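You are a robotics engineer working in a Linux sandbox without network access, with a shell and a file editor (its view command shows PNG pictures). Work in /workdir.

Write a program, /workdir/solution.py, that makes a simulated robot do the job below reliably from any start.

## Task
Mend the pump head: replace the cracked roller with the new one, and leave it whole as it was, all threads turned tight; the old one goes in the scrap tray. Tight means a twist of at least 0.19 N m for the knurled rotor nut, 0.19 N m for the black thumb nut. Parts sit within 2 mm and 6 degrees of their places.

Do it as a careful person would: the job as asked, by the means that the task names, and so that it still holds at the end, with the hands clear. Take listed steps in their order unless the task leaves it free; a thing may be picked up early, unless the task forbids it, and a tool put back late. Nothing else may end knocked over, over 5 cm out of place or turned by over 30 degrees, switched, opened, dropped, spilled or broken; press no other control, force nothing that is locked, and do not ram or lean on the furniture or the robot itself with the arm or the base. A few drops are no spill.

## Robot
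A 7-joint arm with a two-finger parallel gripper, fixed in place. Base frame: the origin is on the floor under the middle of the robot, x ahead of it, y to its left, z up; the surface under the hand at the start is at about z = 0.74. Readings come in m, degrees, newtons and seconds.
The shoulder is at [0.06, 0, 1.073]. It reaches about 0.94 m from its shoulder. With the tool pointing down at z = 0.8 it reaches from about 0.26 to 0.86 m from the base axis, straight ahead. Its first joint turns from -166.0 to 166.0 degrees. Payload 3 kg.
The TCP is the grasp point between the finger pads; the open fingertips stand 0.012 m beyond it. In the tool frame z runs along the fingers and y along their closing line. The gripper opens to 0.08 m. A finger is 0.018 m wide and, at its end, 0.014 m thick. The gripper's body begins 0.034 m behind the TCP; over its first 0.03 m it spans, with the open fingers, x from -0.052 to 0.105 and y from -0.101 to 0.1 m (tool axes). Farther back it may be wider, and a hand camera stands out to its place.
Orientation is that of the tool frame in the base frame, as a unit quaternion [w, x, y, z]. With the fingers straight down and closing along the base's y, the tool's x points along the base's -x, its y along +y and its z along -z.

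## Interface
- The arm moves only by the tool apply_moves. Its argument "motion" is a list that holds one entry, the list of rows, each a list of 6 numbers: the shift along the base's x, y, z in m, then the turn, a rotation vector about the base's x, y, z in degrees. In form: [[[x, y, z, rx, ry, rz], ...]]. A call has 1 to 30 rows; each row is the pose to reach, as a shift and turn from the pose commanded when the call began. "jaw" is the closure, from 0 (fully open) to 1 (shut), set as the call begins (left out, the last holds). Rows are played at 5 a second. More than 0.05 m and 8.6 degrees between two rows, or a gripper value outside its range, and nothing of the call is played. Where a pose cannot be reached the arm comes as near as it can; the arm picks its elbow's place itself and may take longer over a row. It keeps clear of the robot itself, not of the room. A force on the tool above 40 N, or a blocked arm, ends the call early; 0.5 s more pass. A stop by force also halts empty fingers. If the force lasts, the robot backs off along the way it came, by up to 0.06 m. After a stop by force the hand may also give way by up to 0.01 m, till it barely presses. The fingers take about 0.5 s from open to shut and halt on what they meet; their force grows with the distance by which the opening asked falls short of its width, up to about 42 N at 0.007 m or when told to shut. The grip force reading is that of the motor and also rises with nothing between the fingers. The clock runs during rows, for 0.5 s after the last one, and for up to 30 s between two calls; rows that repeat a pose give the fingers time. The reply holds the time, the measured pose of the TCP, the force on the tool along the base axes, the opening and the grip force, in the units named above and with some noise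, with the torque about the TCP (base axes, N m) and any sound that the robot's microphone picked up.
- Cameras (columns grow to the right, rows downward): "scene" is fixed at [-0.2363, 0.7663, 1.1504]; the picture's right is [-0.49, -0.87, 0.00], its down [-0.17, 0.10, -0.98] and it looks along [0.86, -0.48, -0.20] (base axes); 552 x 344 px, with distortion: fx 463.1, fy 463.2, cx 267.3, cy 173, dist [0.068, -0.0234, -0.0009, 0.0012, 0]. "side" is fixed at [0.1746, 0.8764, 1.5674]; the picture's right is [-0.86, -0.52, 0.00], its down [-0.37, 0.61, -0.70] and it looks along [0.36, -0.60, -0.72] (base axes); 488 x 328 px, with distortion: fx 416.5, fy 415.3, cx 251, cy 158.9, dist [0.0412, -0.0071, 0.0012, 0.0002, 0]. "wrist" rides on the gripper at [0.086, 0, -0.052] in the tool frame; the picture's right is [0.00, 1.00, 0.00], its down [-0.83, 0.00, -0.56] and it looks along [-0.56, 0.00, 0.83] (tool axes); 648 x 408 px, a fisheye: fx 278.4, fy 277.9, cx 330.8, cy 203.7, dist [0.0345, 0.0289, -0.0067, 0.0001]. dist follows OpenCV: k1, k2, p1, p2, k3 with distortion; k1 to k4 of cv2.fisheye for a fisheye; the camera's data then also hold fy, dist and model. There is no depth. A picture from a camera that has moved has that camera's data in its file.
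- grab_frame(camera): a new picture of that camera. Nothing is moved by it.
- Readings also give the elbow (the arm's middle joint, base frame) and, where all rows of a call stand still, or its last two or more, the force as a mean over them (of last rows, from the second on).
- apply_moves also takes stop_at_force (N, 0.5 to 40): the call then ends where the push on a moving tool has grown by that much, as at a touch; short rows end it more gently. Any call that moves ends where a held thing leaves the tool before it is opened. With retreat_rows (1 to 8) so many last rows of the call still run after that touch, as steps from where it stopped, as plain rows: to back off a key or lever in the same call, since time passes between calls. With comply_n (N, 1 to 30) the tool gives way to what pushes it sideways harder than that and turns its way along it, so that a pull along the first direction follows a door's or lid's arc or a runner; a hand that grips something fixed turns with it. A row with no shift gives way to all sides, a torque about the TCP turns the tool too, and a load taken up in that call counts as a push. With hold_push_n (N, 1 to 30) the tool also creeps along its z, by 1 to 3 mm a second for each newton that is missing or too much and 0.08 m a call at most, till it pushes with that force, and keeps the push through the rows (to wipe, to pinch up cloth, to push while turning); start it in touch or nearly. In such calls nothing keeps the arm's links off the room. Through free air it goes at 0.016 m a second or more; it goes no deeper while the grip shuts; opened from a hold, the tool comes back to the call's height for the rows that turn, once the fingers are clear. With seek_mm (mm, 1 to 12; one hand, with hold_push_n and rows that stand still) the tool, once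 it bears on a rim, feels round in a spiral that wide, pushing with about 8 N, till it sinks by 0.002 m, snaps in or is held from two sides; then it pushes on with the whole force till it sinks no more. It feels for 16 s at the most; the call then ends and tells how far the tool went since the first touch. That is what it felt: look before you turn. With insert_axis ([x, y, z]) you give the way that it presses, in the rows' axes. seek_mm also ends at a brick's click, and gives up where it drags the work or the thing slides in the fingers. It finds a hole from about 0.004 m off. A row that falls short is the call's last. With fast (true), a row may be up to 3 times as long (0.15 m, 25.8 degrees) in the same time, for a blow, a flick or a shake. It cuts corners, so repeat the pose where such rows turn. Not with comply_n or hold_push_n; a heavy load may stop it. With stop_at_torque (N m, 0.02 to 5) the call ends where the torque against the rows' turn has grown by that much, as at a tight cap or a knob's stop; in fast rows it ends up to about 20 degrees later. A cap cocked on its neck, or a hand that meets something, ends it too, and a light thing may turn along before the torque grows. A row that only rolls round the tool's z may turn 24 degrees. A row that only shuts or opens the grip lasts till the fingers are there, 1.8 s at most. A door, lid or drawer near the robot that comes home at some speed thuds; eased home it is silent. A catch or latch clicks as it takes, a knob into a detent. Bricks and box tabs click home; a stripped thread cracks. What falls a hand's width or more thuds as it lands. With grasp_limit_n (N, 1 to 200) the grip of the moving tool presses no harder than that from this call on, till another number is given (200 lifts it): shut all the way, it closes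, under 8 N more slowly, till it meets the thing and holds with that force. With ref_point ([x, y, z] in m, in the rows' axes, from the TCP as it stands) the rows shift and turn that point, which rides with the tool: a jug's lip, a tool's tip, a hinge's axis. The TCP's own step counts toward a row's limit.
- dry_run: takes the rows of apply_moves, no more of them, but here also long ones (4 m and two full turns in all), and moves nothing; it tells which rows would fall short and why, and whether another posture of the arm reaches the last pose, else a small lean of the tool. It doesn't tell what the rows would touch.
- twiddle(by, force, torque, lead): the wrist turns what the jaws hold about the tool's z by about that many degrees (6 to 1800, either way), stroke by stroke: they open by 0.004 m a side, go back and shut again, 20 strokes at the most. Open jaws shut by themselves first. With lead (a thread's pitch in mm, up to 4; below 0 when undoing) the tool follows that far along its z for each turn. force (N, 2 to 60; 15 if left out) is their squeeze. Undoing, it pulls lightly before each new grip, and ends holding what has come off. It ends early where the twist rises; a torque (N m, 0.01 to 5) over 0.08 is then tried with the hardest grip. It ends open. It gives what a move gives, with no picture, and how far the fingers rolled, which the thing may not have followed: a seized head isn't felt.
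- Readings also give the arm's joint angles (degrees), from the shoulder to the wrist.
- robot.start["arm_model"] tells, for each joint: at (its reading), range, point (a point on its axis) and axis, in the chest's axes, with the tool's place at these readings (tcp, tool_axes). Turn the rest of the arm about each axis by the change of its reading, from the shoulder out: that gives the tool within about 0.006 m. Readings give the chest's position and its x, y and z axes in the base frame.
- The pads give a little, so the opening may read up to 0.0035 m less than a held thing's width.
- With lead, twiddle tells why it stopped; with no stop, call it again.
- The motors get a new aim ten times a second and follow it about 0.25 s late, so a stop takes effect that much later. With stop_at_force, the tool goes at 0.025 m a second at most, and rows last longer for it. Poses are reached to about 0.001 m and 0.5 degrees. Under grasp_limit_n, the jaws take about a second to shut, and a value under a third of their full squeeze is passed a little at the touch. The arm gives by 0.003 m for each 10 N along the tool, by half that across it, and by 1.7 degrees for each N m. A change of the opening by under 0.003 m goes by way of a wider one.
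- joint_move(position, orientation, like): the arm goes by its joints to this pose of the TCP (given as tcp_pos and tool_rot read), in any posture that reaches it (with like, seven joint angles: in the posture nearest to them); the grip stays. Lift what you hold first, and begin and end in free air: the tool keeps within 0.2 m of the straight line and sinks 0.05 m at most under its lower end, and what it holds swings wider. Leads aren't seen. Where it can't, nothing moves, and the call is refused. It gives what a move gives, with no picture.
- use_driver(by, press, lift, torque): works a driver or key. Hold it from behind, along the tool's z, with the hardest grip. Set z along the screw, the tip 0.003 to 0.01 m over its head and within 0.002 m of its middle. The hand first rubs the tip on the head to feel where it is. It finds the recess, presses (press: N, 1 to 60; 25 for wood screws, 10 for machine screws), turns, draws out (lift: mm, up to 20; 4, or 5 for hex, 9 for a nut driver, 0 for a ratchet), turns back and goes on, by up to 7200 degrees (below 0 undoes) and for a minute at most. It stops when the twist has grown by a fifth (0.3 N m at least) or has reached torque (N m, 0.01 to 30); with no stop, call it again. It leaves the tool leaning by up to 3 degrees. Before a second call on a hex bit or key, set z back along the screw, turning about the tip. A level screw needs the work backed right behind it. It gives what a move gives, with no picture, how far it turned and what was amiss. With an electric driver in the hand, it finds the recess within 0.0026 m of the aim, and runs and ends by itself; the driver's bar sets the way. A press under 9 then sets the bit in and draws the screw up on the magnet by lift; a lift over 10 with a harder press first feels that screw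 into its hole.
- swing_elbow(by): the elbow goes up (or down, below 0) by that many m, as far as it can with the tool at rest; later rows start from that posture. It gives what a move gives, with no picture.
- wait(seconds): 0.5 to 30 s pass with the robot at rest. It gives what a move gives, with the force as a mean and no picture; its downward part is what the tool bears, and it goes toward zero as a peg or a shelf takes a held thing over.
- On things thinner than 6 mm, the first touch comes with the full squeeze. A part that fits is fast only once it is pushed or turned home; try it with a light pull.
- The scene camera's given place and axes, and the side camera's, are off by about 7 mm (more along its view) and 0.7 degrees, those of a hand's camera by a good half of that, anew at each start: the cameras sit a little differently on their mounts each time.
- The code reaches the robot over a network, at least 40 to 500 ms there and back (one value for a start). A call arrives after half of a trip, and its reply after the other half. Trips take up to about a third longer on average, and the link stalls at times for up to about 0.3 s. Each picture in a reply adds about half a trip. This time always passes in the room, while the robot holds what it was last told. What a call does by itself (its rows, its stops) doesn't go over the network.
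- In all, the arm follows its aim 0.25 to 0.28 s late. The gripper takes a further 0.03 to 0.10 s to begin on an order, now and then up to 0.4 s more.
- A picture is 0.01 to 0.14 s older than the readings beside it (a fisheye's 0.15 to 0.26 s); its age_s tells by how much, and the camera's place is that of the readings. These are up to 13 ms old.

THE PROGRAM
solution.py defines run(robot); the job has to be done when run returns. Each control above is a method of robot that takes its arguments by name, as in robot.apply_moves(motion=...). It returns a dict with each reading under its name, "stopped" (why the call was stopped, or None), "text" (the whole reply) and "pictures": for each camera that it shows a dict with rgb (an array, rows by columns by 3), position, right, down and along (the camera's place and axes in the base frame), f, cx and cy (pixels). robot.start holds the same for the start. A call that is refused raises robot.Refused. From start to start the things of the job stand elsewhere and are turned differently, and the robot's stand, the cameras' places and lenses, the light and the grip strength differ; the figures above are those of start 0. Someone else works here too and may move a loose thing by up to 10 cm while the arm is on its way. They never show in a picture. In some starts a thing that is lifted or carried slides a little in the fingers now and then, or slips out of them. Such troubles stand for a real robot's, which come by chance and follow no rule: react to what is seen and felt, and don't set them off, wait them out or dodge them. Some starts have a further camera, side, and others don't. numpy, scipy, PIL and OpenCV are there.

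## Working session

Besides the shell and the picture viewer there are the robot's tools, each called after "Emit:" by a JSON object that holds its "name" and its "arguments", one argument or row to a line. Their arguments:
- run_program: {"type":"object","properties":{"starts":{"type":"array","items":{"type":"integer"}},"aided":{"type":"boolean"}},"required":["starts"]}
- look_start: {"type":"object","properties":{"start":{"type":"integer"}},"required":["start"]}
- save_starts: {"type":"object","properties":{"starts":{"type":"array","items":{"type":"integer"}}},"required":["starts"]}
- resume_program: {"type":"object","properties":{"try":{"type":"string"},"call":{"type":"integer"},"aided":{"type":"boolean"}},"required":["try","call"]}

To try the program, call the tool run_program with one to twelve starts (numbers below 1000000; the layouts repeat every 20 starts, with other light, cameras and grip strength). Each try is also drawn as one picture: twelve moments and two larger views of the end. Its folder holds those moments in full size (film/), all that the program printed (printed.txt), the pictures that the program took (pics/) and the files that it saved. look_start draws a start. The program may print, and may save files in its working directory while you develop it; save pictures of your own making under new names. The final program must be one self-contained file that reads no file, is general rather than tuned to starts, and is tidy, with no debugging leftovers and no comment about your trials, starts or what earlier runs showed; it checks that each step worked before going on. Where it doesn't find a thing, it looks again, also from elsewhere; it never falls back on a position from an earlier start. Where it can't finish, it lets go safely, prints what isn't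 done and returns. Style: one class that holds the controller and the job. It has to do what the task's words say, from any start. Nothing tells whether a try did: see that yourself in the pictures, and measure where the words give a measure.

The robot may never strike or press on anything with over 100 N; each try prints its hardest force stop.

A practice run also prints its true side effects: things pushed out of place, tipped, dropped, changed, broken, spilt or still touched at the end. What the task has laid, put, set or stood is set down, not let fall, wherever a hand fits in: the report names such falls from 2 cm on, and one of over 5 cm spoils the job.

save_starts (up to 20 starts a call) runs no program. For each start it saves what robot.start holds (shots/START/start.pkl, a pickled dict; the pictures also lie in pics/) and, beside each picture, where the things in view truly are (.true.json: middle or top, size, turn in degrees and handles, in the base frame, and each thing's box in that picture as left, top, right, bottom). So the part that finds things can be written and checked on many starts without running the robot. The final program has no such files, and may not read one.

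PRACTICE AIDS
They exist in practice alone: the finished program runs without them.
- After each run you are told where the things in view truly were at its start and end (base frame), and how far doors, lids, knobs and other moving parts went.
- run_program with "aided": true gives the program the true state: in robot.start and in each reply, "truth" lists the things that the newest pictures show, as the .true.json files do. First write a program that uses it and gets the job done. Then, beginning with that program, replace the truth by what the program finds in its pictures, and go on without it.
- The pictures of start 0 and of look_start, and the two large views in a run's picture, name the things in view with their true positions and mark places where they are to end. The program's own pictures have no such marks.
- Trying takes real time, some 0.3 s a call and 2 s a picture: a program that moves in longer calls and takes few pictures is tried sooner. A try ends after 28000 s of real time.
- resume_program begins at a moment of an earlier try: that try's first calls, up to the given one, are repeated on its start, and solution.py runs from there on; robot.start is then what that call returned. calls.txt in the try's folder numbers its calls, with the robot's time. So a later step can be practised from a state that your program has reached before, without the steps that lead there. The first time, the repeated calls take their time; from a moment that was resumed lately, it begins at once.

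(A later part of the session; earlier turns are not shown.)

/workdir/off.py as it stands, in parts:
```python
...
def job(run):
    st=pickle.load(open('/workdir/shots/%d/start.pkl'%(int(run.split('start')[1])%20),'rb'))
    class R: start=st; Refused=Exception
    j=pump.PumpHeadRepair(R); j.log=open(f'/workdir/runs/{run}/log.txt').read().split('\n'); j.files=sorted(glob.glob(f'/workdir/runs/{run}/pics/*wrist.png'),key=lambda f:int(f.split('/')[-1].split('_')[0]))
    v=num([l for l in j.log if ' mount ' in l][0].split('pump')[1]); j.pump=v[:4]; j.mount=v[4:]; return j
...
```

```bash
cd /workdir; sed -n 800,1170p pump.py
```

```text
            yaws = (-90,) if part.seat[2] + part.grip + 36 > self.STUD_TOP else range(0, 360, 15)
            part.yaw = self.stance(part, point, self.pump[3] + np.array(yaws))[0] - self.pump[3]
        return self.pump[3] + part.yaw

    def feel(self, part):
        """Press lightly on the part at its seat: how far its top stands too high, or None if it is missing."""
        self.track_pump()
        pose = self.on_pump(part.seat)
        touch = pose[2] + part.top + self.FINGERTIP
        self.travel(pose, self.attitude(self.seat_yaw(part)), opening=12 if part is self.plate else 10)
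        clear = self.pump[2] + part.entry + part.top + self.FINGERTIP + 5
        self.go(np.r_[pose[:2], clear], step=10)
        self.align(pose)
        felt = self.lower(touch + 3, step=3, force=5) or self.lower(touch - 4, step=1.2, force=4)
        excess = self.tcp[2] - touch
        self.rise()
        return excess if felt else None

    def take_off(self, part, raised=0):
        """Grip the part at its seat, or so much above, undo it if it is a nut, and lift it off its pin."""
        self.track_pump()
        pose = self.on_pump(part.seat) + [0, 0, raised, 0]
        point = np.r_[pose[:2], max(pose[2] + part.grip, self.pump[2] + part.wrist_floor)]
        rot = self.attitude(self.seat_yaw(part))
        self.travel(point, rot, opening=part.width + 10)
        if not self.grasp(part, point, rot):
            return False
        foot = self.unscrew(part, raised) if part.thread else pose[2]
        if foot is None:
            self.release(part)
            return False
        pose[2] = foot
        self.hold(part, pose)
        free = self.tcp[2] + self.pump[2] + part.entry - pose[2] + 5
        for force in (10, 15, 20):
            if not self.lower(free, step=3, force=force):
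                return True
            self.align(self.tool_for(part, pose, self.split(self.rot)[0])[0])
        self.release(part)
        return False

    def regrip(self, part, turns_out, roll):
        """Open, roll the wrist back and follow a nut that stands so many turns above its seat.

        The hand returns to where the nut had drawn it, since a nut gripped off its middle drags the pump along.
        """
        height = max(part.seat[2] + np.clip(turns_out, 0, self.THREAD) + part.grip - 1, part.wrist_floor)
        point = np.r_[self.tcp[:2], self.pump[2] + height]
        self.held = None
        self.set_jaws(part.width + 12)
        self.go(point)
        self.turn_wrist(roll)
        self.align(point)

    def unscrew(self, part, turns):
        """Turn the gripped nut off stroke by stroke. Gives the height of its foot once it is free, else None."""
        for _ in range(14):
            turns += self.turn_wrist(self.ROLL_RANGE[0], opening=0)
            if not self.grips(part):
                return None
            if turns > self.THREAD - 0.7:
                start = self.tcp[2]
                self.lower(start + 6, step=2, force=7)
                if self.tcp[2] > start + 2 and self.grips(part):
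                    return self.on_pump(part.seat)[2] + min(turns, self.THREAD) + self.tcp[2] - start
            self.regrip(part, turns, self.ROLL_RANGE[1])
        return None

    def screw_on(self, part):
        """Run the gripped nut down its thread and tighten it. False if it never gets tight."""
        turns = 0
        for stroke in range(14):
            push = dict(hold_push_n=4) if stroke < 2 or (stroke % 3 == 2 and turns > self.THREAD) else {}
            turns += self.turn_wrist(self.ROLL_RANGE[1], 23.5 if turns < self.THREAD - 1.6 else 12, opening=0,
                                     stop_at_torque=0.15, **push)
            if not self.grips(part):
                return False
            if self.reply["stopped"] and self.tighten():
                return True
            self.regrip(part, self.THREAD - turns, self.ROLL_RANGE[0])
        return False

    def tighten(self):
        """Turn on in small steps till the two highest torques read reach the aim. False if they never do."""
        torques = [0, 0]
        while np.mean(sorted(torques)[-2:]) < self.TIGHT:
            if self.roll > self.ROLL_RANGE[1] or len(torques) > 24:
                return False
            self.play([[0, 0, 0, 0, 0, -4]])
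            torques.append(self.reply["moment"][2])
        return True

    def pinned(self):
        """Whether something keeps the held part from moving sideways, either way, once the push is eased."""
        self.go(self.aim + 2 * self.UP)
        here = self.aim
        stops = [self.go(here + self.rot.apply([0, 3 * side, 0]), step=1, stop_at_force=3) for side in (1, -1)]
        self.go(here)
        return all(stops)

    def bring_over_seat(self, part):
        """Carry the held part over its seat. Gives the TCP and attitude at which it will sit there."""
        pose, yaw = self.on_pump(part.seat), self.seat_yaw(part)
        if part.thread:
            yaw = self.homeward(pose) + 175
        elif part.period:
            yaw = self.nearest(pose[3] + part.twist, yaw, part.period)
        point, rot = self.tool_for(part, pose, yaw)
        self.carry(point, rot)
        return point, rot

    def insert(self, part):
        """Thread the held part onto its pin and lower it till it rests. False if it does not go on."""
        point, rot = self.bring_over_seat(part)
        if not self.pump_unmoved():
            self.track_pump()
            point, rot = self.bring_over_seat(part)
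        entry = point[2] + part.entry - part.seat[2]
        rest = point[2] + (self.THREAD + 2 if part.thread else 3)
        # The cover would tilt and jam if it felt for its two studs, so it is aimed anew instead.
        for shift in (0, 0.5, -0.5, 0) if part is self.cover else (0,):
            aim = point + rot.apply([shift, 0, 0])
            if not self.go(np.r_[aim[:2], entry + 3], step=3, stop_at_force=4):
                self.align(aim, 0.5, 7 if part is self.cover else 2)
                self.lower(point[2] - 4, step=1.5, force=4)
            if self.tcp[2] < entry - 4:
                break
        for attempt in range(4):
            on_pin = self.tcp[2] < entry - 5
            if self.tcp[2] < rest or not on_pin and part is self.cover:
                break
            if on_pin and (attempt % 2 == 0 or part is self.cover):
                rocking = np.array([0, 1, 2, 3, 1, -1, -3, -2, -1, 0]) * (part is self.plate and attempt > 0)
                self.play([[0, 0, 0, 0, 0, turn] for turn in rocking], hold_push_n=6)
            else:
                self.play([[0] * 6] * 5, hold_push_n=8, seek_mm=3)
                if part.thread and self.tcp[2] > rest and self.pinned():
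                    return True
        return self.tcp[2] < max(rest, entry - 5)

    def put_down(self, point):
        """Lower the held part till it touches, and let go if the TCP is then about at point."""
        touched = self.go(point + 9 * self.UP, step=4, stop_at_force=4) or self.lower(point[2] - 9, step=1.5, force=3)
        landed = touched and self.tcp[2] < point[2] + 10
        if landed:
            self.release(self.held)
        return landed

    def park(self, yaw=None):
        """Set the held part down on the bare table."""
        part, yaw = self.held, self.pump[3] - 90 if yaw is None else yaw
        for _ in range(4):
            pose = np.r_[part.home[:3], yaw - part.twist]
            point, rot = self.tool_for(part, pose, yaw)
            self.carry(point, rot)
            if self.put_down(point):
                part.pose = pose
                return
            part.spot = (part.spot[0] + 70, part.spot[1])
            part.home = self.free_spot(part)
        raise RuntimeError(f"the {part.name} could not be set down")

    def discard(self):
        """Stand the held part in the scrap tray."""
        part, shunned = self.held, []
        for _ in range(5):
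            pose = self.tray + [0, 0, 4, 0]
            yaw, part.lean = self.stance(part, pose[:3] + part.grip * self.UP, self.pump[3] + np.arange(0, 360, 15),
                                         (0, -8, -15, 10), shunned)
            point, rot = self.tool_for(part, pose, yaw)
            self.carry(point, rot)
            if self.labels(self.look(), self.tray, 12):
                if self.put_down(point):
                    part.pose = pose
                    return
                shunned.append(yaw)
            self.find_tray()
        raise RuntimeError(f"the {part.name} could not be put in the scrap tray")

    def fetch(self, part, middle, shunned):
        """Grip a fallen part round its middle, however it lies, and set it down on the open table, if that works."""
        point, opening = middle + 5 * self.UP, np.hypot(part.width, part.top) + 6
        yaw, lean = self.stance(part, point, self.pump[3] + np.arange(0, 360, 15), (0, -15, 15, -30, 30, 45),
                                shunned, opening)
        shunned.append(yaw)
        part.spot = self.OPEN_TABLE
        part.home = self.free_spot(part)
        self.travel(point, self.attitude(yaw, lean), opening=opening)
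        if self.lower(point[2], step=3, force=3):
            self.go(self.aim + self.UP)
        if self.tcp[2] > middle[2] + self.FINGERTIP + part.top / 2 + 1:
            return False
        self.set_jaws(0)
        if self.gap < 5 or self.lower(self.tcp[2] + 15, step=3, force=8):
            self.set_jaws(opening)
            return False
        self.hold(part, np.r_[self.tcp - 20 * self.UP, 0], lean)
        # A lying part ends with its axis across the arm, where the hand leans most easily.
        self.park(self.homeward(part.home) + 90 * self.grips(part))
        return True

    def stand_up(self, part, posture, shunned):
        """Turn a fallen part by quarter turns: gripped leaning one way, it is set down leaning the other way."""
        foot = part.pose[:3]
        awkward = self.awkwardness(part, foot + 16.5 * self.UP, part.width + 10)
        cost, yaw = min((sum(awkward(yaw, lean) for lean in self.LEANS), yaw)
                        for yaw in part.pose[3] + np.arange(0, 360, posture.period or 15))
        if cost > 90 and (part.spot != self.OPEN_TABLE or np.hypot(*(part.pose - part.home)[:2]) > 30):
            self.fetch(part, foot + 9 * self.UP, shunned + [part.pose[3] + 45, part.pose[3] - 45])
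            return
        gripping = self.attitude(yaw, self.LEANS[0])
        self.travel(foot, gripping, opening=part.width + 10)
        for middle in posture.middles:
            if not self.grasp(part, self.place([*foot, yaw], [-min(middle, 8), 0, 16.5]), gripping):
                return
            pose = np.r_[foot + middle * self.UP, 0]
            self.hold(part, pose, self.LEANS[1])
            point, rot = self.tool_for(part, pose, yaw)
            self.go(self.aim + 14 * self.UP, step=7)
            self.go(np.r_[point[:2], self.aim[2]], rot)
            self.lower(foot[2] + 12, step=1.5, force=3)
            self.release(part)
            part.pose = np.r_[foot, yaw]

    def approach(self, part, postures, shunned):
        """Find the part on the table and hover close over it. Gives its posture, the tool's yaw and lean, or None."""
        for rough, far in self.sightings(part, postures):
            if part.period:
                rough[3] = self.nearest(rough[3], part.pose[3], part.period)
                yaws = rough[3] + self.seat_yaw(part) - self.on_pump(part.seat)[3] + np.arange(0, 360, part.period)
            else:
                yaws = self.pump[3] + np.arange(0, 360, 15)
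            yaw, lean = self.stance(part, rough[:3] + part.grip * self.UP, yaws, (0, -8, -15, 10, 20, 30), shunned)
            if lean or part.home is None:
                part.home = self.free_spot(part)
            self.travel(rough, self.attitude(yaw, lean), opening=part.width + 10)
            self.go(rough[:3] + (part.grip + 55) * self.UP, step=4.5, stop_at_force=4)
            near = self.look()
            found = self.recognise([far, near], postures, rough)
            if not found or not 2.5 < found[1][2] - self.pump[2] < 8:
                # Unless the part is clearly raised, the table's height is better known than two pictures tell it.
                found = self.recognise([near], postures, rough)
            if found:
                posture, part.pose = found
                return posture, yaw + (part.pose[3] - rough[3] if part.period else 0), lean
        return None

    def pick_up(self, part, postures):
        """Take the part from the table, upright in the hand. False if it is not found in one of these postures."""
        shunned = []
        for _ in range(12):
            found = self.approach(part, postures, shunned)
            if not found:
                return False
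            posture, yaw, lean = found
            if posture is not part:
                self.stand_up(part, posture, shunned)
            elif self.grasp(part, part.pose[:3] + (part.grip + abs(lean) / 10) * self.UP, self.attitude(yaw, lean)):
                self.hold(part, part.pose, lean)
                if not lean:
                    return True
                self.park()
            else:
                shunned.append(yaw)
        raise RuntimeError(f"the {part.name} could not be picked up")

    def retrieve(self, part):
        """Pick up a part that has fallen, on the pump or on the table."""
        if part.pose is None:
            part.pose = self.on_pump(part.seat)
        shunned = []
        for _ in range(5):
            middle = None if part is self.cover else self.find_on_pump(part)
            if middle is None or self.fetch(part, middle, shunned):
                break
        if not self.pick_up(part, part.postures):
            raise RuntimeError(f"the {part.name} is lost or lies where the fingers cannot get at it")

    # ---------------------------------------------------------------- the job

    def remove(self, part):
        """Take a part off the pump. The cracked roller goes in the scrap tray, the others on the table."""
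        if part is not self.old_roller:
            part.home = self.free_spot(part)
        self.before, raised = self.photograph(), 0
        for _ in range(8):
            try:
                if raised is None:
                    self.retrieve(part)
                if self.held or self.take_off(part, raised):
                    return self.discard() if part is self.old_roller else self.park()
            except InterruptedError as slip:
                print(slip)
            raised = self.feel(part)
        raise RuntimeError(f"the {part.name} could not be taken off")

    def install(self, part):
        """Put a part from the table on its seat, tight if it is a nut, and check its height there."""
        self.before, raised, missing = self.photograph(), None, False
        for _ in range(8):
            try:
                if raised is not None and self.take_off(part, raised):
                    self.park()
                if missing or not self.pick_up(part, [part]):
                    self.retrieve(part)
                if not self.insert(part):
                    self.park()
                    raised, missing = None, False
                    continue
                fast = not part.thread or self.screw_on(part)
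                self.release(part)
            except InterruptedError as slip:
                print(slip)
                fast = not part.thread
            raised = self.feel(part)
            missing = raised is None
            if fast and not missing and -1.5 < raised < 1.9:
                part.pose = None
                return
        raise RuntimeError(f"the {part.name} could not be put in its place")

    def survey(self):
        """Find the pump and what stands round it."""
        self.find_pump()
        self.find_leaflet()
        self.first_views = list(self.wide_views())
        self.find_tray()
        self.new_roller.pose, _ = next(self.sightings(self.new_roller, [self.new_roller]), (None, None))
        if self.new_roller.pose is None:
            raise RuntimeError("the new roller was not found")

    def withdraw(self):
        """Set down whatever is still in the hand and lift the hand clear."""
        try:
            if self.held:
                self.park()
            self.rise()
            self.go(np.r_[self.aim[:2], max(self.aim[2], self.TABLE + self.HIGH)])
        except (RuntimeError, InterruptedError, self.robot.Refused) as trouble:
            print("While withdrawing:", trouble)

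    def run(self):
        outer = [*self.thumb_nuts, *self.spacers, self.cover, self.rotor_nut]
        steps = [("find the pump, the scrap tray and the new roller", self.survey)]
        steps += [(f"take off the {part.name}", self.remove, part) for part in outer]
        steps += [("find the rotor's angle", self.find_rotor_angle),
                  ("take off the rotor plate", self.remove, self.plate),
                  ("find the cracked roller", self.find_cracked_roller),
                  ("put the cracked roller in the scrap tray", self.remove, self.old_roller)]
        steps += [(f"fit the {part.name}", self.install, part) for part in (self.new_roller, self.plate, *outer[::-1])]
        try:
            while steps:
                _, action, *arguments = steps[0]
                action(*arguments)
                del steps[0]
            print("The pump head is mended.")
        except (RuntimeError, InterruptedError, self.robot.Refused) as trouble:
            print(f"Stopped: {trouble}. Not done: " + "; ".join(step[0] for step in steps) + ".")
        self.withdraw()


def run(robot):
    PumpHeadRepair(robot).run()
```

```bash
cd /workdir; cat dev.py mkdev.sh rec.sh lg.sh mv.sh ed.py off.py dr.py; ls runs | tail -30; ls tmp
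```

```text
"""Development wrapper: logs what the program does to log.txt."""
import numpy as np, time, traceback, functools, inspect
np.set_printoptions(precision=1,suppress=True,linewidth=200)
NAMES={'thumb nut':'black thumb nut','spacer':'nylon spacer','cover':'pump cover','rotor nut':'knurled rotor nut','rotor plate':'rotor plate','new roller':'roller','cracked roller':'cracked roller'}
def short(v):
    if isinstance(v,list) and v and hasattr(v[0],"lying"): return f"{len(v)} postures"
    if hasattr(v,'name') and hasattr(v,'seat'): return v.name
    if hasattr(v,'middles'): return 'lying' if v.lying else 'inverted'
    if isinstance(v,dict): return 'view'
    if isinstance(v,(tuple,list)): return '('+', '.join(short(x) for x in v[:4])+')'
    if isinstance(v,np.ndarray): return str(v) if v.size<8 else 'arr'
    if isinstance(v,(float,np.floating)): return f'{v:.2f}'
    if hasattr(v,'as_quat'): return 'rot'
    return str(v)[:80]
class Proxy:
    def __init__(s,rb): s.rb=rb; s.start=rb.start; s.Refused=rb.Refused; s.n=0; s.job=None; s.f=open('log.txt','w',buffering=1); s.t=0; s.depth=0; s.truth=rb.start.get('truth'); s.pic=0
    def log(s,*a): print(f'{s.n:4d} {s.t:6.1f}',' '*s.depth,*a,file=s.f)
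    def __getattr__(s,name):
        def call(**kw):
            r=getattr(s.rb,name)(**kw); s.n+=1; s.t=r.get('time_s',s.t); j=s.job
            if r.get('truth'): s.truth=r['truth']
            if name=='grab_frame':
                s.pic+=1; s.log('. picture',s.pic)
                if r.get('truth') and j.held:
                    p=j.held; c=[t for t in r['truth'] if t['name']==NAMES[p.name]]
                    if c:
                        t=min(c,key=lambda t:np.linalg.norm(1000*np.array(t['centre'])-j.tcp))
                        foot=np.r_[1000*np.array(t['centre'][:2]),1000*t['foot_top_z'][0]]
                        s.log('T inhand',p.name,'true',j.rot.inv().apply(foot-j.tcp),'believed',p.offset,'tilt',t['tilt'],'twist',f"{j.nearest(j.split(j.rot)[0]-t['yaw']-p.twist,0,p.period or 360):.1f}")
                return r
            p=1000*np.array(r['tcp_pos']); loc=j.local(j.pump,p) if j is not None and j.pump is not None else p
            st=(r['stopped'] or '').replace('stopped in row','r').replace('the force on the tool changed by as much as was asked','TOUCH').replace("; the commanded pose now lies on the row's line, as far along as the tool got",'')
            o={k:round(v,2) for k,v in kw.items() if k!='motion' and not isinstance(v,list)}
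            snd=[l for l in r['text'].split('\n') if l.lower().startswith(('sound','heard'))]
            s.log('.',name[:5],len(kw['motion'][0]) if 'motion' in kw else '',o or '',loc,f"j7={r['joint angles'][6]:.0f} F={np.array(r.get('mean force',r['ft_force']))} Mz={r['moment'][2]} w={r['grip_width']*1000:.1f}",st[:260],snd or '')
            return r
        return call
TRACE='pump_unmoved fetch stand_up retrieve find_on_pump recognise survey find_pump calibrate track_pump find_leaflet labels find_tray find_rotor_angle find_cracked_roller free_spot stance fit candidates grasp feel take_off unscrew screw_on tighten twist pinned insert carry put_down park discard approach pick_up remove install withdraw'.split()
def wrap(cls,extra=()):
    class Dev(cls): pass
    for name in TRACE+list(extra):
        if not hasattr(cls,name): continue
        def make(name):
            def f(self,*a,**k):
                px=self.robot; quiet=name in('fit','stance','candidates','labels','recognise')
                if name=='fit': return cls.fit(self,*a,**k)
                if not quiet: px.log('>',name,*[short(x) for x in a])
                px.depth+=1; t=time.process_time()
                try: r=getattr(cls,name)(self,*a,**k)
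                except BaseException as e:
                    px.depth-=1; px.log('!',name,repr(e)); raise
                px.depth-=1; px.log('<',name,*[x.name for x in a if hasattr(x,'seat')],'=',short(r),f'cpu {time.process_time()-t:.1f}')
                if name in('calibrate','track_pump'): px.log('pump',self.pump,'mount',self.mount) if name=='calibrate' else px.log('pump',self.pump)
                if name=='find_leaflet': px.log('leaflet',self.leaflet,None if self.leaflet is None else self.local(self.pump,self.leaflet[:3]))
                if name=='find_tray': px.log('tray',self.tray,self.local(self.pump,self.tray[:3]))
                if name=='find_rotor_angle': px.log('rotor',self.plate.seat)
                if name=='find_cracked_roller': px.log('cracked',self.old_roller.seat)
                if name in('approach','find_on_pump') and px.truth and r is not None:
                    c=[t for t in px.truth if t['name']==NAMES[a[0].name]]; at=a[0].pose if name=='approach' else r
                    if c:
                        t=min(c,key=lambda t:np.linalg.norm(1000*np.array(t['centre'])-at[:3]))
                        px.log('T',name,a[0].name,short(r[0]) if name=='approach' else '',self.local(self.pump,at[:3]),'err',at[:3]-np.r_[1000*np.array(t['centre'][:2]),1000*(t['foot_top_z'][0] if name=='approach' else t['centre'][2])],'tilt',t['tilt'])
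                return r
            return f
        setattr(Dev,name,make(name))
    return Dev
def start(cls,robot,extra=()):
    px=Proxy(robot); job=wrap(cls,extra)(px); px.job=job; return job
def faulty(cls,rng,chance):
    """Lets parts fall on purpose, at a random place of a carry."""
    class Faulty(cls):
        armed=None; done=()
        def carry(self,point,rot):
            key=(id(self.held),self.held.home is not None and np.linalg.norm(self.local(self.pump,point)[:2])<100)
            if key not in self.done and not self.held.lean:
                self.done+=(key,)
                if rng.random()<chance.get(self.held.name,0): self.armed=rng.uniform(0.03,1.05)
            return cls.carry(self,point,rot)
        def go(self,path,rot=None,**k):
            if self.armed is None or np.ndim(path)<2: return cls.go(self,path,rot,**k)
            n=max(int(self.armed*len(path)),1); self.armed=None
            cls.go(self,path[:n],rot,**k)
            part,self.held=self.held,None
            self.play([[0,0,0,*rng.normal(0,3,2).clip(-5,5),0]])
            self.robot.log('X DROP',part.name,self.local(self.pump,self.tcp))
            self.play([[0]*6]*6,part.width+14); self.held=part; self.set_jaws(0)
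    return Faulty
def run(cls,robot,extra=(),chance=None,seed=0):
    if chance: cls=faulty(cls,np.random.default_rng([seed,int(np.asarray(robot.start['pictures']['wrist']['rgb']).astype(np.int64).sum())]),chance)
    job=start(cls,robot,extra)
    try: job.run()
    except Exception: traceback.print_exc(); job.robot.log(traceback.format_exc())
#!/bin/bash
# solution.py = the program + the logging wrapper; $1: extra arguments of dev.run
cd /workdir
python3 - "$1" <<'PY'
import sys
s=open('pump.py').read()
i=s.index('def run(robot):')
open('solution.py','w').write(s[:i]+'def run(robot):\n    import sys; sys.path.insert(0,"/workdir"); import dev\n    dev.run(PumpHeadRepair,robot,%s)\n'%sys.argv[1])
PY
#!/bin/bash
# the story of each fall
for r in "$@"; do echo "== $r"; awk '/X DROP|left the tool/{on=1} on&&/X DROP|left the tool| T (approach|find_on_pump)|< (feel|fetch|stand_up|find_on_pump|grasp)|  ! (remove|install)|< (remove|install)/{print} /< (remove|install)/{on=0}' $r/log.txt | sed -E 's/ cpu [0-9.]+//; s/^ *([0-9]+) +[0-9.]+ +/\1 /; s/ +/ /g' | grep -vE '< (grasp .* True|find_on_pump .* \[)' | cut -c1-130; done
#!/bin/bash
# condensed log: top-level steps
grep -E '^ *[0-9]+ +[0-9.]+ {1,3}[<!] |leaflets \[|T approach|T inhand' $1/log.txt | grep -vE '< (fit|candidates|stance|free_spot|park|find_leaflets|find_tray)' | sed -E 's/ cpu [0-9.]+//' | cut -c1-150
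#!/bin/bash
# where the pump moved, and calls with large side forces
for r in "$@"; do echo "== $r"; python3 - $r <<'P'
import re,sys,numpy as np
last=None; step=''
for l in open(sys.argv[1]+'/log.txt'):
    m=re.search(r'> ((remove|install) .*)',l)
    if m: step=m[1]
    m=re.search(r' pump \[([^\]]*)\]',l)
    if m:
        p=np.array([float(x) for x in m[1].split()])
        if last is not None and (np.hypot(*(p-last)[:2])>1.4 or abs(p[3]-last[3])>1): print(l.split()[0],'MOVED',(p-last).round(1),step)
        last=p
    m=re.search(r'F=\[([^\]]*)\]',l)
    if m and np.linalg.norm([float(x) for x in m[1].split()][:2])>7: print(step,re.sub(' +',' ',l)[:150].rstrip())
P
done
import re
class E:
    def __init__(s,f='/workdir/pump.py'): s.f=f; s.s=open(f).read()
    def rep(s,a,b,n=1):
        assert s.s.count(a)==n,(s.s.count(a),a); s.s=s.s.replace(a,b)
    def span(s,name):
        m=re.search(r'^(    @\w+\n)?    def '+name+r'\(',s.s,re.M); assert m,name
        e=re.compile(r'^(    @\w+\n    def |    def |    # ---|def )',re.M).search(s.s,m.end()); return m.start(),e.start()
    def fn(s,name,text):
        a,b=s.span(name); s.s=s.s[:a]+(text.strip('\n')+'\n\n' if text.strip() else '')+s.s[b:]
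    def after(s,name,text):
        a,b=s.span(name); s.s=s.s[:b]+text.strip('\n')+'\n\n'+s.s[b:]
    def save(s): compile(s.s,s.f,'exec'); open(s.f,'w').write(s.s)
"""Offline harness: a job object with the calibration of a logged run, and its pictures."""
import re,glob,json,pickle,cv2,importlib,numpy as np,pump
np.set_printoptions(precision=1,suppress=True,linewidth=200)
def num(s): return np.array([float(x) for x in re.findall(r'-?\d+\.?\d*',s)])
def job(run):
    st=pickle.load(open('/workdir/shots/%d/start.pkl'%(int(run.split('start')[1])%20),'rb'))
    class R: start=st; Refused=Exception
    j=pump.PumpHeadRepair(R); j.log=open(f'/workdir/runs/{run}/log.txt').read().split('\n'); j.files=sorted(glob.glob(f'/workdir/runs/{run}/pics/*wrist.png'),key=lambda f:int(f.split('/')[-1].split('_')[0]))
    v=num([l for l in j.log if ' mount ' in l][0].split('pump')[1]); j.pump=v[:4]; j.mount=v[4:]; return j
def view(j,n,gap=None):
    f=j.files[n]; d=json.load(open(f[:-4]+'.json')); d['rgb']=cv2.imread(f)[:,:,::-1].copy()
    i=[k for k,l in enumerate(j.log) if l.endswith(f'. picture {n}')][0]
    j.gap=gap or float(re.search(r'w=(\S+)',[l for l in j.log[:i] if ' w=' in l][-1])[1]); return j.prepare('wrist',d)
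"""Offline access to the recorded drops."""
import glob,pickle,cv2,numpy as np,pump,off
def load():
    out=[]
    for f in sorted(glob.glob('/workdir/runs/*/drops.pkl')):
        for d in pickle.load(open(f,'rb')):
            d['run']=f.split('/')[-2]; out.append(d)
    return out
def full(v):
    v=dict(v); v['rgb']=v['rgb'].astype(np.float32); v['log']=np.log(v['rgb']+12); return v
def job(d):
    st=pickle.load(open('/workdir/shots/0/start.pkl','rb'))
    class R: start=st; Refused=Exception
    j=pump.PumpHeadRepair(R); j.pump=d['pump']; j.mount=d['mount']; return j,[p for p in j.parts if p.name==d['part']][0]
017_start1
017_start12
017_start13
017_start15
017_start4
017_start6
017_start7
018_start7
019_start0
019_start4
019_start7
020_start12
020_start13
020_start6
021_start12
022_start12
022_start15
022_start6
023_start100
023_start101
023_start102
023_start103
023_start104
023_start105
023_start106
023_start107
023_start108
023_start109
023_start110
023_start117
a.png
ap.txt
b.png
c.png
e1.py
e10.py
e11.py
e2.py
e3.py
e5.py
e6.py
e7.py
e8.py
e9.py
keep.py
m.png
m3.npy
m_scene0.png
m_scene1.png
m_side0.png
m_side1.png
m_wrist0.png
m_wrist1.png
mounts.pkl
p1.py
p2.py
p3.py
p4.py
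s0.png
s1.png
s10.png
s11.png
s12.png
s13.png
s14.png
s15.png
s16.png
s17.png
s18.png
s19.png
s2.png
s3.png
s4.png
s5.png
s6.png
s7.png
s8.png
s9.png
scene.png
side.png
w0.png
w1.png
w10.png
w11.png
w12.png
w13.png
w14.png
w15.png
w16.png
w17.png
w18.png
w19.png
w2.png
w3.png
w4.png
w5.png
w6.png
w7.png
w8.png
w9.png
wrist.png
```

```bash
cd /workdir; grep -n "left the tool" runs/023_start108/log.txt | cut -c1-200; n=$(grep -n "left the tool" runs/023_start108/log.txt | head -1 | cut -d: -f1); sed -n "$((n-25)),$((n+110))p" runs/023_start108/log.txt | cut -c1-190; ls runs/023_start108 runs/023_start108/film
```

```text
505: 333  622.1     . apply 11  [  40.1 -172.7  152.5] j7=-23 F=[-1.4  0.1 -0.5] Mz=0.0 w=0.1 r 11: the held thing left the tool; the commanded pose is now the measured one ['heard: thud']
 320  596.6    . picture 45
 320  596.6   < track_pump = view cpu 0.0
 320  596.6   pump [649.8 409.5 739.2 315.5]
 321  598.5   . apply 4  [ 94.5  -0.3 239.8] j7=-21 F=[-0.9  0.   0.5] Mz=-0.01 w=35.5  
 322  599.9   . wait  {'seconds': 0.6} [ 94.5  -0.3 239.9] j7=-21 F=[ 0.1 -0.1 -0.2] Mz=0.0 w=35.5  
 323  599.9   . picture 46
 323  599.9   > take_off rotor plate 0
 323  599.9    > track_pump
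 324  601.9     . apply 4  [ -1.4  -0.6 215.5] j7=-14 F=[ 0.1 -0.3 -1. ] Mz=-0.02 w=35.5  
 325  603.2     . wait  {'seconds': 0.6} [ -1.3  -0.6 215.4] j7=-14 F=[-0.  -0.1  0. ] Mz=-0.03 w=35.5  
 326  603.2     . picture 47
 326  603.2    < track_pump = view cpu 0.0
 326  603.2    pump [649.8 409.5 739.2 315.5]
 326  603.2    < stance rotor plate = (540.53, 0) cpu 0.0
 327  605.6    . apply 7 {'jaw': 0.55} [ -0.4   0.8 215.6] j7=28 F=[-0.5  0.6 -0.1] Mz=0.02 w=35.5  
 327  605.6    > grasp rotor plate [649.8 409.5 863.7] rot
 328  610.5     . apply 21 {'stop_at_force': 4} [  0.3   0.6 138.2] j7=27 F=[-0.6  0.7 -0.1] Mz=-0.02 w=35.5  
 329  612.4     . apply 6 {'stop_at_force': 4} [ -0.4   1.2 124.7] j7=27 F=[-0.3 -0.8  0.8] Mz=0.0 w=35.5  
 330  613.8     . apply 2 {'jaw': 1.0} [  0.1   0.8 124.7] j7=27 F=[ 0.4 -1.7  0.3] Mz=0.0 w=24.5  
 330  613.8    < grasp rotor plate = True cpu 0.0
 331  617.1    . apply 13 {'stop_at_force': 10} [ -0.4   0.6 158.3] j7=28 F=[ 0.1 -0.3 -1.2] Mz=0.0 w=24.5  
 331  617.1   < take_off rotor plate = True cpu 0.1
 331  617.1   > park
 331  617.1    > carry [556.9 257.8 759.4] rot
 332  618.8     . apply 5  [ -0.3   0.2 206.1] j7=28 F=[-0.1 -0.4 -0.4] Mz=0.01 w=24.5  
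 333  622.1     . apply 11  [  40.1 -172.7  152.5] j7=-23 F=[-1.4  0.1 -0.5] Mz=0.0 w=0.1 r 11: the held thing left the tool; the commanded pose is now the measured one ['heard: thud']
 333  622.1    ! carry InterruptedError('the rotor plate slipped out of the fingers')
 333  622.1   ! park InterruptedError('the rotor plate slipped out of the fingers')
 333  622.1   > feel rotor plate
 333  622.1    > track_pump
 334  623.6     . apply 4  [  40.3 -173.1  215.2] j7=-21 F=[ 0.4 -0.4 -0.3] Mz=-0.04 w=0.1  
 335  625.7     . apply 7  [ -0.6  -0.3 215.3] j7=-14 F=[-0.6  0.4  0. ] Mz=0.03 w=0.1  
 336  627.0     . wait  {'seconds': 0.6} [ -0.4  -0.5 215.4] j7=-14 F=[-0.1  0.1  0. ] Mz=0.01 w=0.1  
 337  627.0     . picture 48
 337  627.0    < track_pump = view cpu 0.0
 337  627.0    pump [649.8 409.5 739.2 315.5]
 338  629.5    . apply 7 {'jaw': 0.85} [  0.3   0.3 214.5] j7=28 F=[-0.5  0.4 -0.3] Mz=0.0 w=11.7  
 339  631.4    . apply 6  [  0.1   0.  166.8] j7=27 F=[ 0.3  0.2 -0.9] Mz=-0.01 w=11.7  
 340  634.5    . apply 12 {'stop_at_force': 5} [ -0.    0.4 137.3] j7=27 F=[-0.7  0.5 -0.2] Mz=-0.01 w=11.7  
 341  636.6    . apply 7 {'stop_at_force': 4} [ -0.2   0.4 129.8] j7=27 F=[0.3 0.  0.9] Mz=0.01 w=11.7  
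 342  638.4    . apply 5  [  0.6  -0.3 215.2] j7=28 F=[-0.9  0.4 -0.2] Mz=0.01 w=11.7  
 342  638.4   < feel rotor plate = None cpu 0.1
 342  638.4   > retrieve rotor plate
 342  638.4    > find_on_pump rotor plate
 342  638.4     > track_pump
 343  640.5      . apply 7  [ -0.    0.6 214.7] j7=-14 F=[-0.2  0.   0.5] Mz=0.0 w=11.7  
 344  641.8      . wait  {'seconds': 0.6} [ -0.    0.6 214.8] j7=-14 F=[ 0.3 -0.   0. ] Mz=0.0 w=11.7  
 345  641.8      . picture 49
 345  641.8     < track_pump = view cpu 0.0
 345  641.8     pump [649.8 409.5 739.2 315.5]
 346  644.4     . apply 4  [ 94.    0.8 240.2] j7=-21 F=[ 0.7 -0.1 -0.5] Mz=-0.04 w=11.7  
 347  645.7     . wait  {'seconds': 0.6} [ 94.2   0.8 240. ] j7=-21 F=[ 0.  -0.1  0.1] Mz=0.01 w=11.7  
 348  645.7     . picture 50
 348  645.7    < find_on_pump rotor plate = None cpu 0.7
 348  645.7    > pick_up rotor plate 1 postures
 348  645.7     > approach rotor plate 1 postures ()
 349  649.6      . apply 7  [  39.5 -173.3  216.1] j7=-20 F=[ 0.2 -0.5 -0.5] Mz=0.0 w=11.7  
 350  650.9      . wait  {'seconds': 0.6} [  39.5 -173.2  216.2] j7=-20 F=[ 0.1 -0.   0.1] Mz=0.0 w=11.7  
 351  650.9      . picture 51
 351  650.9      < candidates rotor plate = () cpu 0.0
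 352  652.3      . apply 2  [  39.5 -173.2  216.2] j7=-20 F=[0.4 0.4 0.8] Mz=-0.02 w=11.7  
 353  653.6      . wait  {'seconds': 0.6} [  39.5 -173.2  216.2] j7=-20 F=[-0.1 -0.1  0.2] Mz=0.01 w=11.7  
 354  653.6      . picture 52
 354  653.6      < candidates rotor plate = ([524.4 333.2 739.2 400.5]) cpu 0.0
 354  653.6      < recognise = (rotor plate, [521.  332.  739.2 408.8]) cpu 0.0
 354  653.6      < stance rotor plate = (543.71, -15) cpu 0.0
 354  653.6      > free_spot rotor plate
 355  655.3       . apply 3  [  20.9 -225.5  216.1] j7=-18 F=[-0.4 -0.1  0.8] Mz=0.01 w=11.7  
 356  656.6       . wait  {'seconds': 0.6} [  20.8 -225.3  215.9] j7=-18 F=[ 0.  -0.1 -0.1] Mz=0.02 w=11.7  
 357  656.6       . picture 53
 357  656.6      < free_spot rotor plate = [563.5 250.3 739.2 315.5] cpu 0.1
 358  659.1      . apply 7 {'jaw': 0.55} [ -37.9 -144.9  215.2] j7=45 F=[ 0.   0.2 -0.5] Mz=0.05 w=35.9  
 359  665.9      . apply 30 {'stop_at_force': 4} [ -37.6 -145.8   83.7] j7=47 F=[-1.2  0.2 -0.5] Mz=0.0 w=35.9  
 360  667.4      . apply 4 {'stop_at_force': 4} [ -37.8 -145.6   75. ] j7=47 F=[ 1.  -0.1  0. ] Mz=0.0 w=35.9  
 361  668.7      . wait  {'seconds': 0.6} [ -37.8 -145.6   75.1] j7=47 F=[-0.1  0.2 -0.1] Mz=0.0 w=35.9  
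 362  668.7      . picture 54
 362  668.7      < recognise = None cpu 0.1
 362  668.7      < recognise = None cpu 0.0
 363  671.2      . apply 7  [ -36.8 -145.8  214.7] j7=44 F=[-0.3  0.   0. ] Mz=0.02 w=35.9  
 364  673.3      . apply 7  [  -0.4 -240.4  330.7] j7=-14 F=[-0.4 -0.4  0. ] Mz=0.0 w=35.9  
 365  674.6      . wait  {'seconds': 0.6} [  -0.4 -240.4  331.1] j7=-14 F=[-0.1 -0.   0.1] Mz=-0.06 w=35.9  
 366  674.6      . picture 55
 366  674.6      < candidates rotor plate = ([523.8 334.5 739.2 400.5], [817.8 190.5 739.2 335.5]) cpu 0.2
 366  674.6      < candidates rotor plate = () cpu 0.0
 366  674.6      < candidates rotor plate = ([817.8 190.5 739.2 335.5]) cpu 0.0
 367  677.1      . apply 6  [ -38.7 -141.   214.1] j7=-12 F=[ 0.7 -0.2 -0.4] Mz=0.01 w=35.9  
 368  678.4      . wait  {'seconds': 0.6} [ -38.5 -141.1  214.5] j7=-12 F=[ 0.   0.1 -0.1] Mz=0.01 w=35.9  
 369  678.4      . picture 56
 369  678.4      < candidates rotor plate = ([523.8 331.5 739.2 400.5]) cpu 0.0
 369  678.4      < recognise = (rotor plate, [524.7 334.6 739.2 399.9]) cpu 0.0
 369  678.4      < stance rotor plate = (414.85, 30) cpu 0.0
 369  678.4      > free_spot rotor plate
 370  680.3       . apply 4  [  20.7 -224.6  215.2] j7=-18 F=[-0.3  0.2  0. ] Mz=-0.04 w=35.9  
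 371  681.6       . wait  {'seconds': 0.6} [  20.4 -224.4  215. ] j7=-18 F=[ 0.  -0.1 -0.3] Mz=0.02 w=35.9  
 372  681.6       . picture 57
 372  681.6      < free_spot rotor plate = [563.5 250.3 739.2 315.5] cpu 0.1
 373  686.9      . apply 21 {'jaw': 0.55} [ -29.1 -151.6  215.4] j7=-208 F=[ 0.4  1.1 -0.3] Mz=-0.01 w=35.9  
 374  688.8      . apply 5 {'jaw': 0.55} [ -36.3 -141.5  214.8] j7=-209 F=[ 0.2 -0.8 -0.9] Mz=0.03 w=35.9  
 375  695.5      . apply 30 {'stop_at_force': 4} [ -36.8 -140.9   83.8] j7=-187 F=[ 0.8  0.1 -0.2] Mz=0.01 w=35.9  
 376  697.0      . apply 4 {'stop_at_force': 4} [ -36.8 -141.6   74.7] j7=-187 F=[0.3 0.2 0.4] Mz=0.03 w=35.9  
 377  698.4      . wait  {'seconds': 0.6} [ -36.8 -141.5   74.9] j7=-187 F=[-0.  -0.2  0.2] Mz=-0.01 w=35.9  
 378  698.4      . picture 58
 378  698.4      < recognise = None cpu 0.1
 378  698.4      < recognise = None cpu 0.0
 379  700.9      . apply 7  [ -36.3 -141.4  214.9] j7=-187 F=[-0.5 -1.   0.2] Mz=-0.02 w=35.9  
 380  705.9      . apply 21  [ 169.8 -210.7  315.5] j7=-52 F=[ 0.3  0.6 -1.2] Mz=-0.03 w=35.9  
 381  707.6      . apply 5  [ 199.4 -220.2  329.4] j7=-29 F=[-0.8  0.1 -0.1] Mz=-0.03 w=35.9  
 382  709.0      . wait  {'seconds': 0.6} [ 199.4 -220.2  329.3] j7=-29 F=[0.  0.3 0.2] Mz=0.01 w=35.9  
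 383  709.0      . picture 59
 383  709.0      < candidates rotor plate = ([520.8 334.5 739.2 400.5], [817.8 193.5 739.2 335.5]) cpu 0.2
 383  709.0      < candidates rotor plate = () cpu 0.0
 383  709.0      < candidates rotor plate = ([817.8 190.5 739.2 335.5]) cpu 0.0
 384  712.0      . apply 9  [ -39.3 -144.1  216. ] j7=4 F=[0.2 0.6 0.1] Mz=0.02 w=35.9  
 385  713.3      . wait  {'seconds': 0.6} [ -38.9 -144.3  216.2] j7=4 F=[-0.1  0.2  0. ] Mz=-0.02 w=35.9  
 386  713.3      . picture 60
 386  713.3      < candidates rotor plate = ([523.8 331.5 739.2 400.5]) cpu 0.0
 386  713.3      < recognise = (rotor plate, [524.8 334.6 739.2 400. ]) cpu 0.0
 386  713.3      < stance rotor plate = (414.91, 30) cpu 0.0
 386  713.3      > free_spot rotor plate
 387  715.2       . apply 4  [  21.2 -225.6  215.8] j7=-15 F=[-0.7  0.5 -0.5] Mz=0.0 w=35.9  
 388  716.5       . wait  {'seconds': 0.6} [  21.2 -225.4  215.7] j7=-15 F=[-0.3 -0.3 -0.2] Mz=0.01 w=35.9  
 389  716.5       . picture 61
 389  716.5      < free_spot rotor plate = [563.5 250.3 739.2 315.5] cpu 0.1
 390  721.9      . apply 21 {'jaw': 0.55} [ -29.3 -151.6  214.8] j7=-158 F=[-0.3 -0.9  0.2] Mz=0.0 w=35.9  
 391  723.6      . apply 5 {'jaw': 0.55} [ -36.  -140.5  215.1] j7=-172 F=[-0.1 -0.1 -0.5] Mz=0.0 w=35.9  
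 392  730.3      . apply 30 {'stop_at_force': 4} [ -36.5 -141.4   84.3] j7=-153 F=[-0.3  0.1  0.2] Mz=0.0 w=35.9  
 393  731.8      . apply 4 {'stop_at_force': 4} [ -37.1 -141.2   75.5] j7=-154 F=[-0.4 -0.1 -0.7] Mz=0.01 w=35.9  
 394  733.1      . wait  {'seconds': 0.6} [ -37.  -141.2   75.6] j7=-154 F=[-0.2  0.1  0. ] Mz=-0.01 w=35.9  
 395  733.1      . picture 62
 395  733.1      < recognise = None cpu 0.1
 395  733.1      < recognise = None cpu 0.1
 396  735.7      . apply 7  [ -36.5 -141.7  214.7] j7=-171 F=[ 0.7 -0.6  0.4] Mz=-0.03 w=35.9  
 397  740.6      . apply 21  [152.2 -35.2 315. ] j7=-39 F=[-0.7 -0.9 -0.1] Mz=-0.01 w=35.9  
 398  742.5      . apply 5  [179.6 -20.2 330. ] j7=-18 F=[ 0.6  0.5 -0.2] Mz=0.02 w=35.9  
 399  743.8      . wait  {'seconds': 0.6} [179.6 -20.2 329.9] j7=-18 F=[0.1 0.1 0. ] Mz=-0.01 w=35.9  
 400  743.8      . picture 63
runs/023_start108:
calls.txt
film
film.png
log.txt
pics
printed.txt
solution.py

runs/023_start108/film:
00_0s.png
01_35s.png
02_72s.png
03_109s.png
04_158s.png
05_231s.png
06_323s.png
07_452s.png
08_622s.png
09_733s.png
10_862s.png
11_970s.png
```

```bash
cd /workdir; grep -nE "force on the tool|above|40 N|blocked" runs/023_start102/log.txt | cut -c1-260 | head; ./mv.sh runs/023_start102
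```

```text
147: 107  200.8     . apply 20 {'stop_at_force': 4} [ -34.4 -241.7   26.2] j7=-2 F=[ 0.7 -1.   0.1] Mz=0.0 w=0.0 r 20: the force on the tool passed its limit at 40 N (the readings are from after the stop); the commanded pose is now the measured one 
== runs/023_start102
remove rotor nut  344 666.7 . apply 13 {'jaw': 1.0} [ -0.1 -0.5 142.9] j7=-180 F=[-6.2 -6.6 0.8] Mz=0.01 w=24.8
```

```bash
cd /workdir; sed -n 128,175p runs/023_start102/log.txt | cut -c1-230; ls runs/023_start108/pics | sed -n 50,62p; python3 - <<'P'
import off,cv2,numpy as np
j=off.job('023_start108')
ims=[cv2.resize(cv2.imread(j.files[n]),None,fx=1.25,fy=1.25,interpolation=cv2.INTER_CUBIC) for n in (54,56,58,62)]
cv2.imwrite('tmp/a.png',np.vstack([np.hstack(ims[:2]),np.hstack(ims[2:])]))
P
```

```text
  94  165.7     . apply 2 {'jaw': 0.53} [-69.9  -0.2 180.3] j7=-185 F=[-0.5  0.1  0.3] Mz=-0.01 w=37.4  
  95  166.9     . apply 2  [-70.7  -1.1 180.4] j7=-185 F=[ 0.9 -0.1 -0.7] Mz=0.02 w=37.4  
  96  170.6     . apply 14  [-69.9  -1.  179.4] j7=85 F=[-0.5  0.7  0.3] Mz=0.0 w=37.4  
  97  174.4     . apply 14 {'jaw': 1.0} [-69.6  -0.8 180.4] j7=-186 F=[ 0.6 -0.7  0.8] Mz=-0.02 w=25.0  
  98  175.7     . apply 2 {'jaw': 0.53} [-69.5  -0.9 180.3] j7=-185 F=[ 0.2  0.3 -0.1] Mz=0.0 w=37.8  
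  99  176.9     . apply 2  [-69.7  -0.7 181.3] j7=-186 F=[-0.3  0.   0.4] Mz=0.02 w=37.8  
 100  180.6     . apply 14  [-69.   -0.6 181.6] j7=86 F=[ 0.6 -0.4  0.5] Mz=0.02 w=37.8  
 101  184.5     . apply 14 {'jaw': 1.0} [-69.2  -1.3 181.6] j7=-186 F=[-2.7  0.3  1.6] Mz=-0.01 w=24.5  
 102  186.4     . apply 5 {'stop_at_force': 7} [-69.   -1.5 187.2] j7=-186 F=[-0.3  0.4 -0.8] Mz=-0.01 w=24.5  
 102  186.4    < unscrew thumb nut = 911.87 cpu 0.1
 103  187.8    . apply 3 {'stop_at_force': 10} [-69.2  -1.  191.6] j7=-186 F=[ 0.  -0.4  0.4] Mz=-0.01 w=24.5  
 103  187.8   < take_off thumb nut = True cpu 0.2
 103  187.8   > park
 103  187.8    > carry [384.  192.1 753.7] rot
 104  189.1     . apply 2  [-69.2   0.4 199.7] j7=-187 F=[ 0.6 -0.2  0. ] Mz=0.01 w=24.5  
 105  194.2     . apply 21  [ -39.7 -226.1  129.3] j7=-39 F=[-0.1 -0.6  0.6] Mz=0.01 w=24.5  
 106  196.0     . apply 5  [ -34.2 -242.1   96.1] j7=-13 F=[-0.1 -0.5 -0.3] Mz=0.01 w=24.5  
 106  196.0    < carry = None cpu 0.0
 106  196.0    > put_down [384.  192.1 753.7]
 107  200.8     . apply 20 {'stop_at_force': 4} [ -34.4 -241.7   26.2] j7=-2 F=[ 0.7 -1.   0.1] Mz=0.0 w=0.0 r 20: the force on the tool passed its limit at 40 N (the readings are from after the stop); the commanded pose is now th
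 107  200.8    ! put_down InterruptedError('the thumb nut slipped out of the fingers')
 107  200.8   ! park InterruptedError('the thumb nut slipped out of the fingers')
 107  200.8   > feel thumb nut
 107  200.8    > track_pump
 108  203.4     . apply 9  [ -33.5 -241.8  215.3] j7=-22 F=[ 0.1  0.3 -0.6] Mz=0.03 w=0.0  
 109  205.9     . apply 8  [  0.9   3.5 213.2] j7=-6 F=[ 0.2 -0.1 -0.9] Mz=-0.01 w=0.0  
 110  207.3     . wait  {'seconds': 0.6} [  0.9   3.4 213.5] j7=-6 F=[0.1 0.3 0. ] Mz=-0.01 w=0.0  
 111  207.3     . picture 22
 111  207.3    < track_pump = view cpu 0.0
 111  207.3    pump [579.4 339.6 739.2 315.5]
 112  209.5    . apply 4 {'jaw': 0.88} [-68.7  -0.8 217.9] j7=0 F=[ 0.7  0.  -0.1] Mz=0.03 w=10.0  
 113  211.0    . apply 3  [-68.7  -0.4 203.5] j7=0 F=[-0.6  0.6 -1.1] Mz=-0.01 w=10.0  
 114  213.1    . apply 6 {'stop_at_force': 5} [-69.3  -1.8 188.8] j7=1 F=[-0.4  0.7 -0.7] Mz=0.0 w=10.0  
 115  215.4    . apply 7 {'stop_at_force': 4} [-69.7  -1.8 182.1] j7=1 F=[ 0.1 -0.6 -0.2] Mz=0.02 w=10.0  
 116  216.8    . apply 3  [-70.4  -2.5 213.6] j7=0 F=[ 0.5 -1.1  0.1] Mz=0.01 w=10.0  
 116  216.8   < feel thumb nut = None cpu 0.1
 116  216.8   > retrieve thumb nut
 116  216.8    > find_on_pump thumb nut
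 116  216.8     > track_pump
 117  218.5      . apply 4  [ -0.7  -1.  215.6] j7=-7 F=[ 0.2 -0.3 -0.2] Mz=0.01 w=10.0  
 118  219.9      . wait  {'seconds': 0.6} [ -1.   -1.  215.6] j7=-7 F=[ 0.   0.1 -0.1] Mz=-0.01 w=10.0  
 119  219.9      . picture 23
 119  219.9     < track_pump = view cpu 0.0
 119  219.9     pump [579.4 339.6 739.2 315.5]
 120  222.1     . apply 4  [ 94.8   0.4 240.6] j7=-16 F=[ 0.4 -0.4 -0.3] Mz=0.03 w=10.0  
 121  223.5     . wait  {'seconds': 0.6} [ 94.5   0.4 240.7] j7=-16 F=[-0.3  0.1 -0.2] Mz=0.03 w=10.0  
 122  223.5     . picture 24
 122  223.5    < find_on_pump thumb nut = None cpu 0.8
081_wrist.png
148_wrist.json
148_wrist.png
151_wrist.json
151_wrist.png
154_wrist.json
154_wrist.png
158_wrist.json
158_wrist.png
220_wrist.json
220_wrist.png
224_wrist.json
224_wrist.png
```

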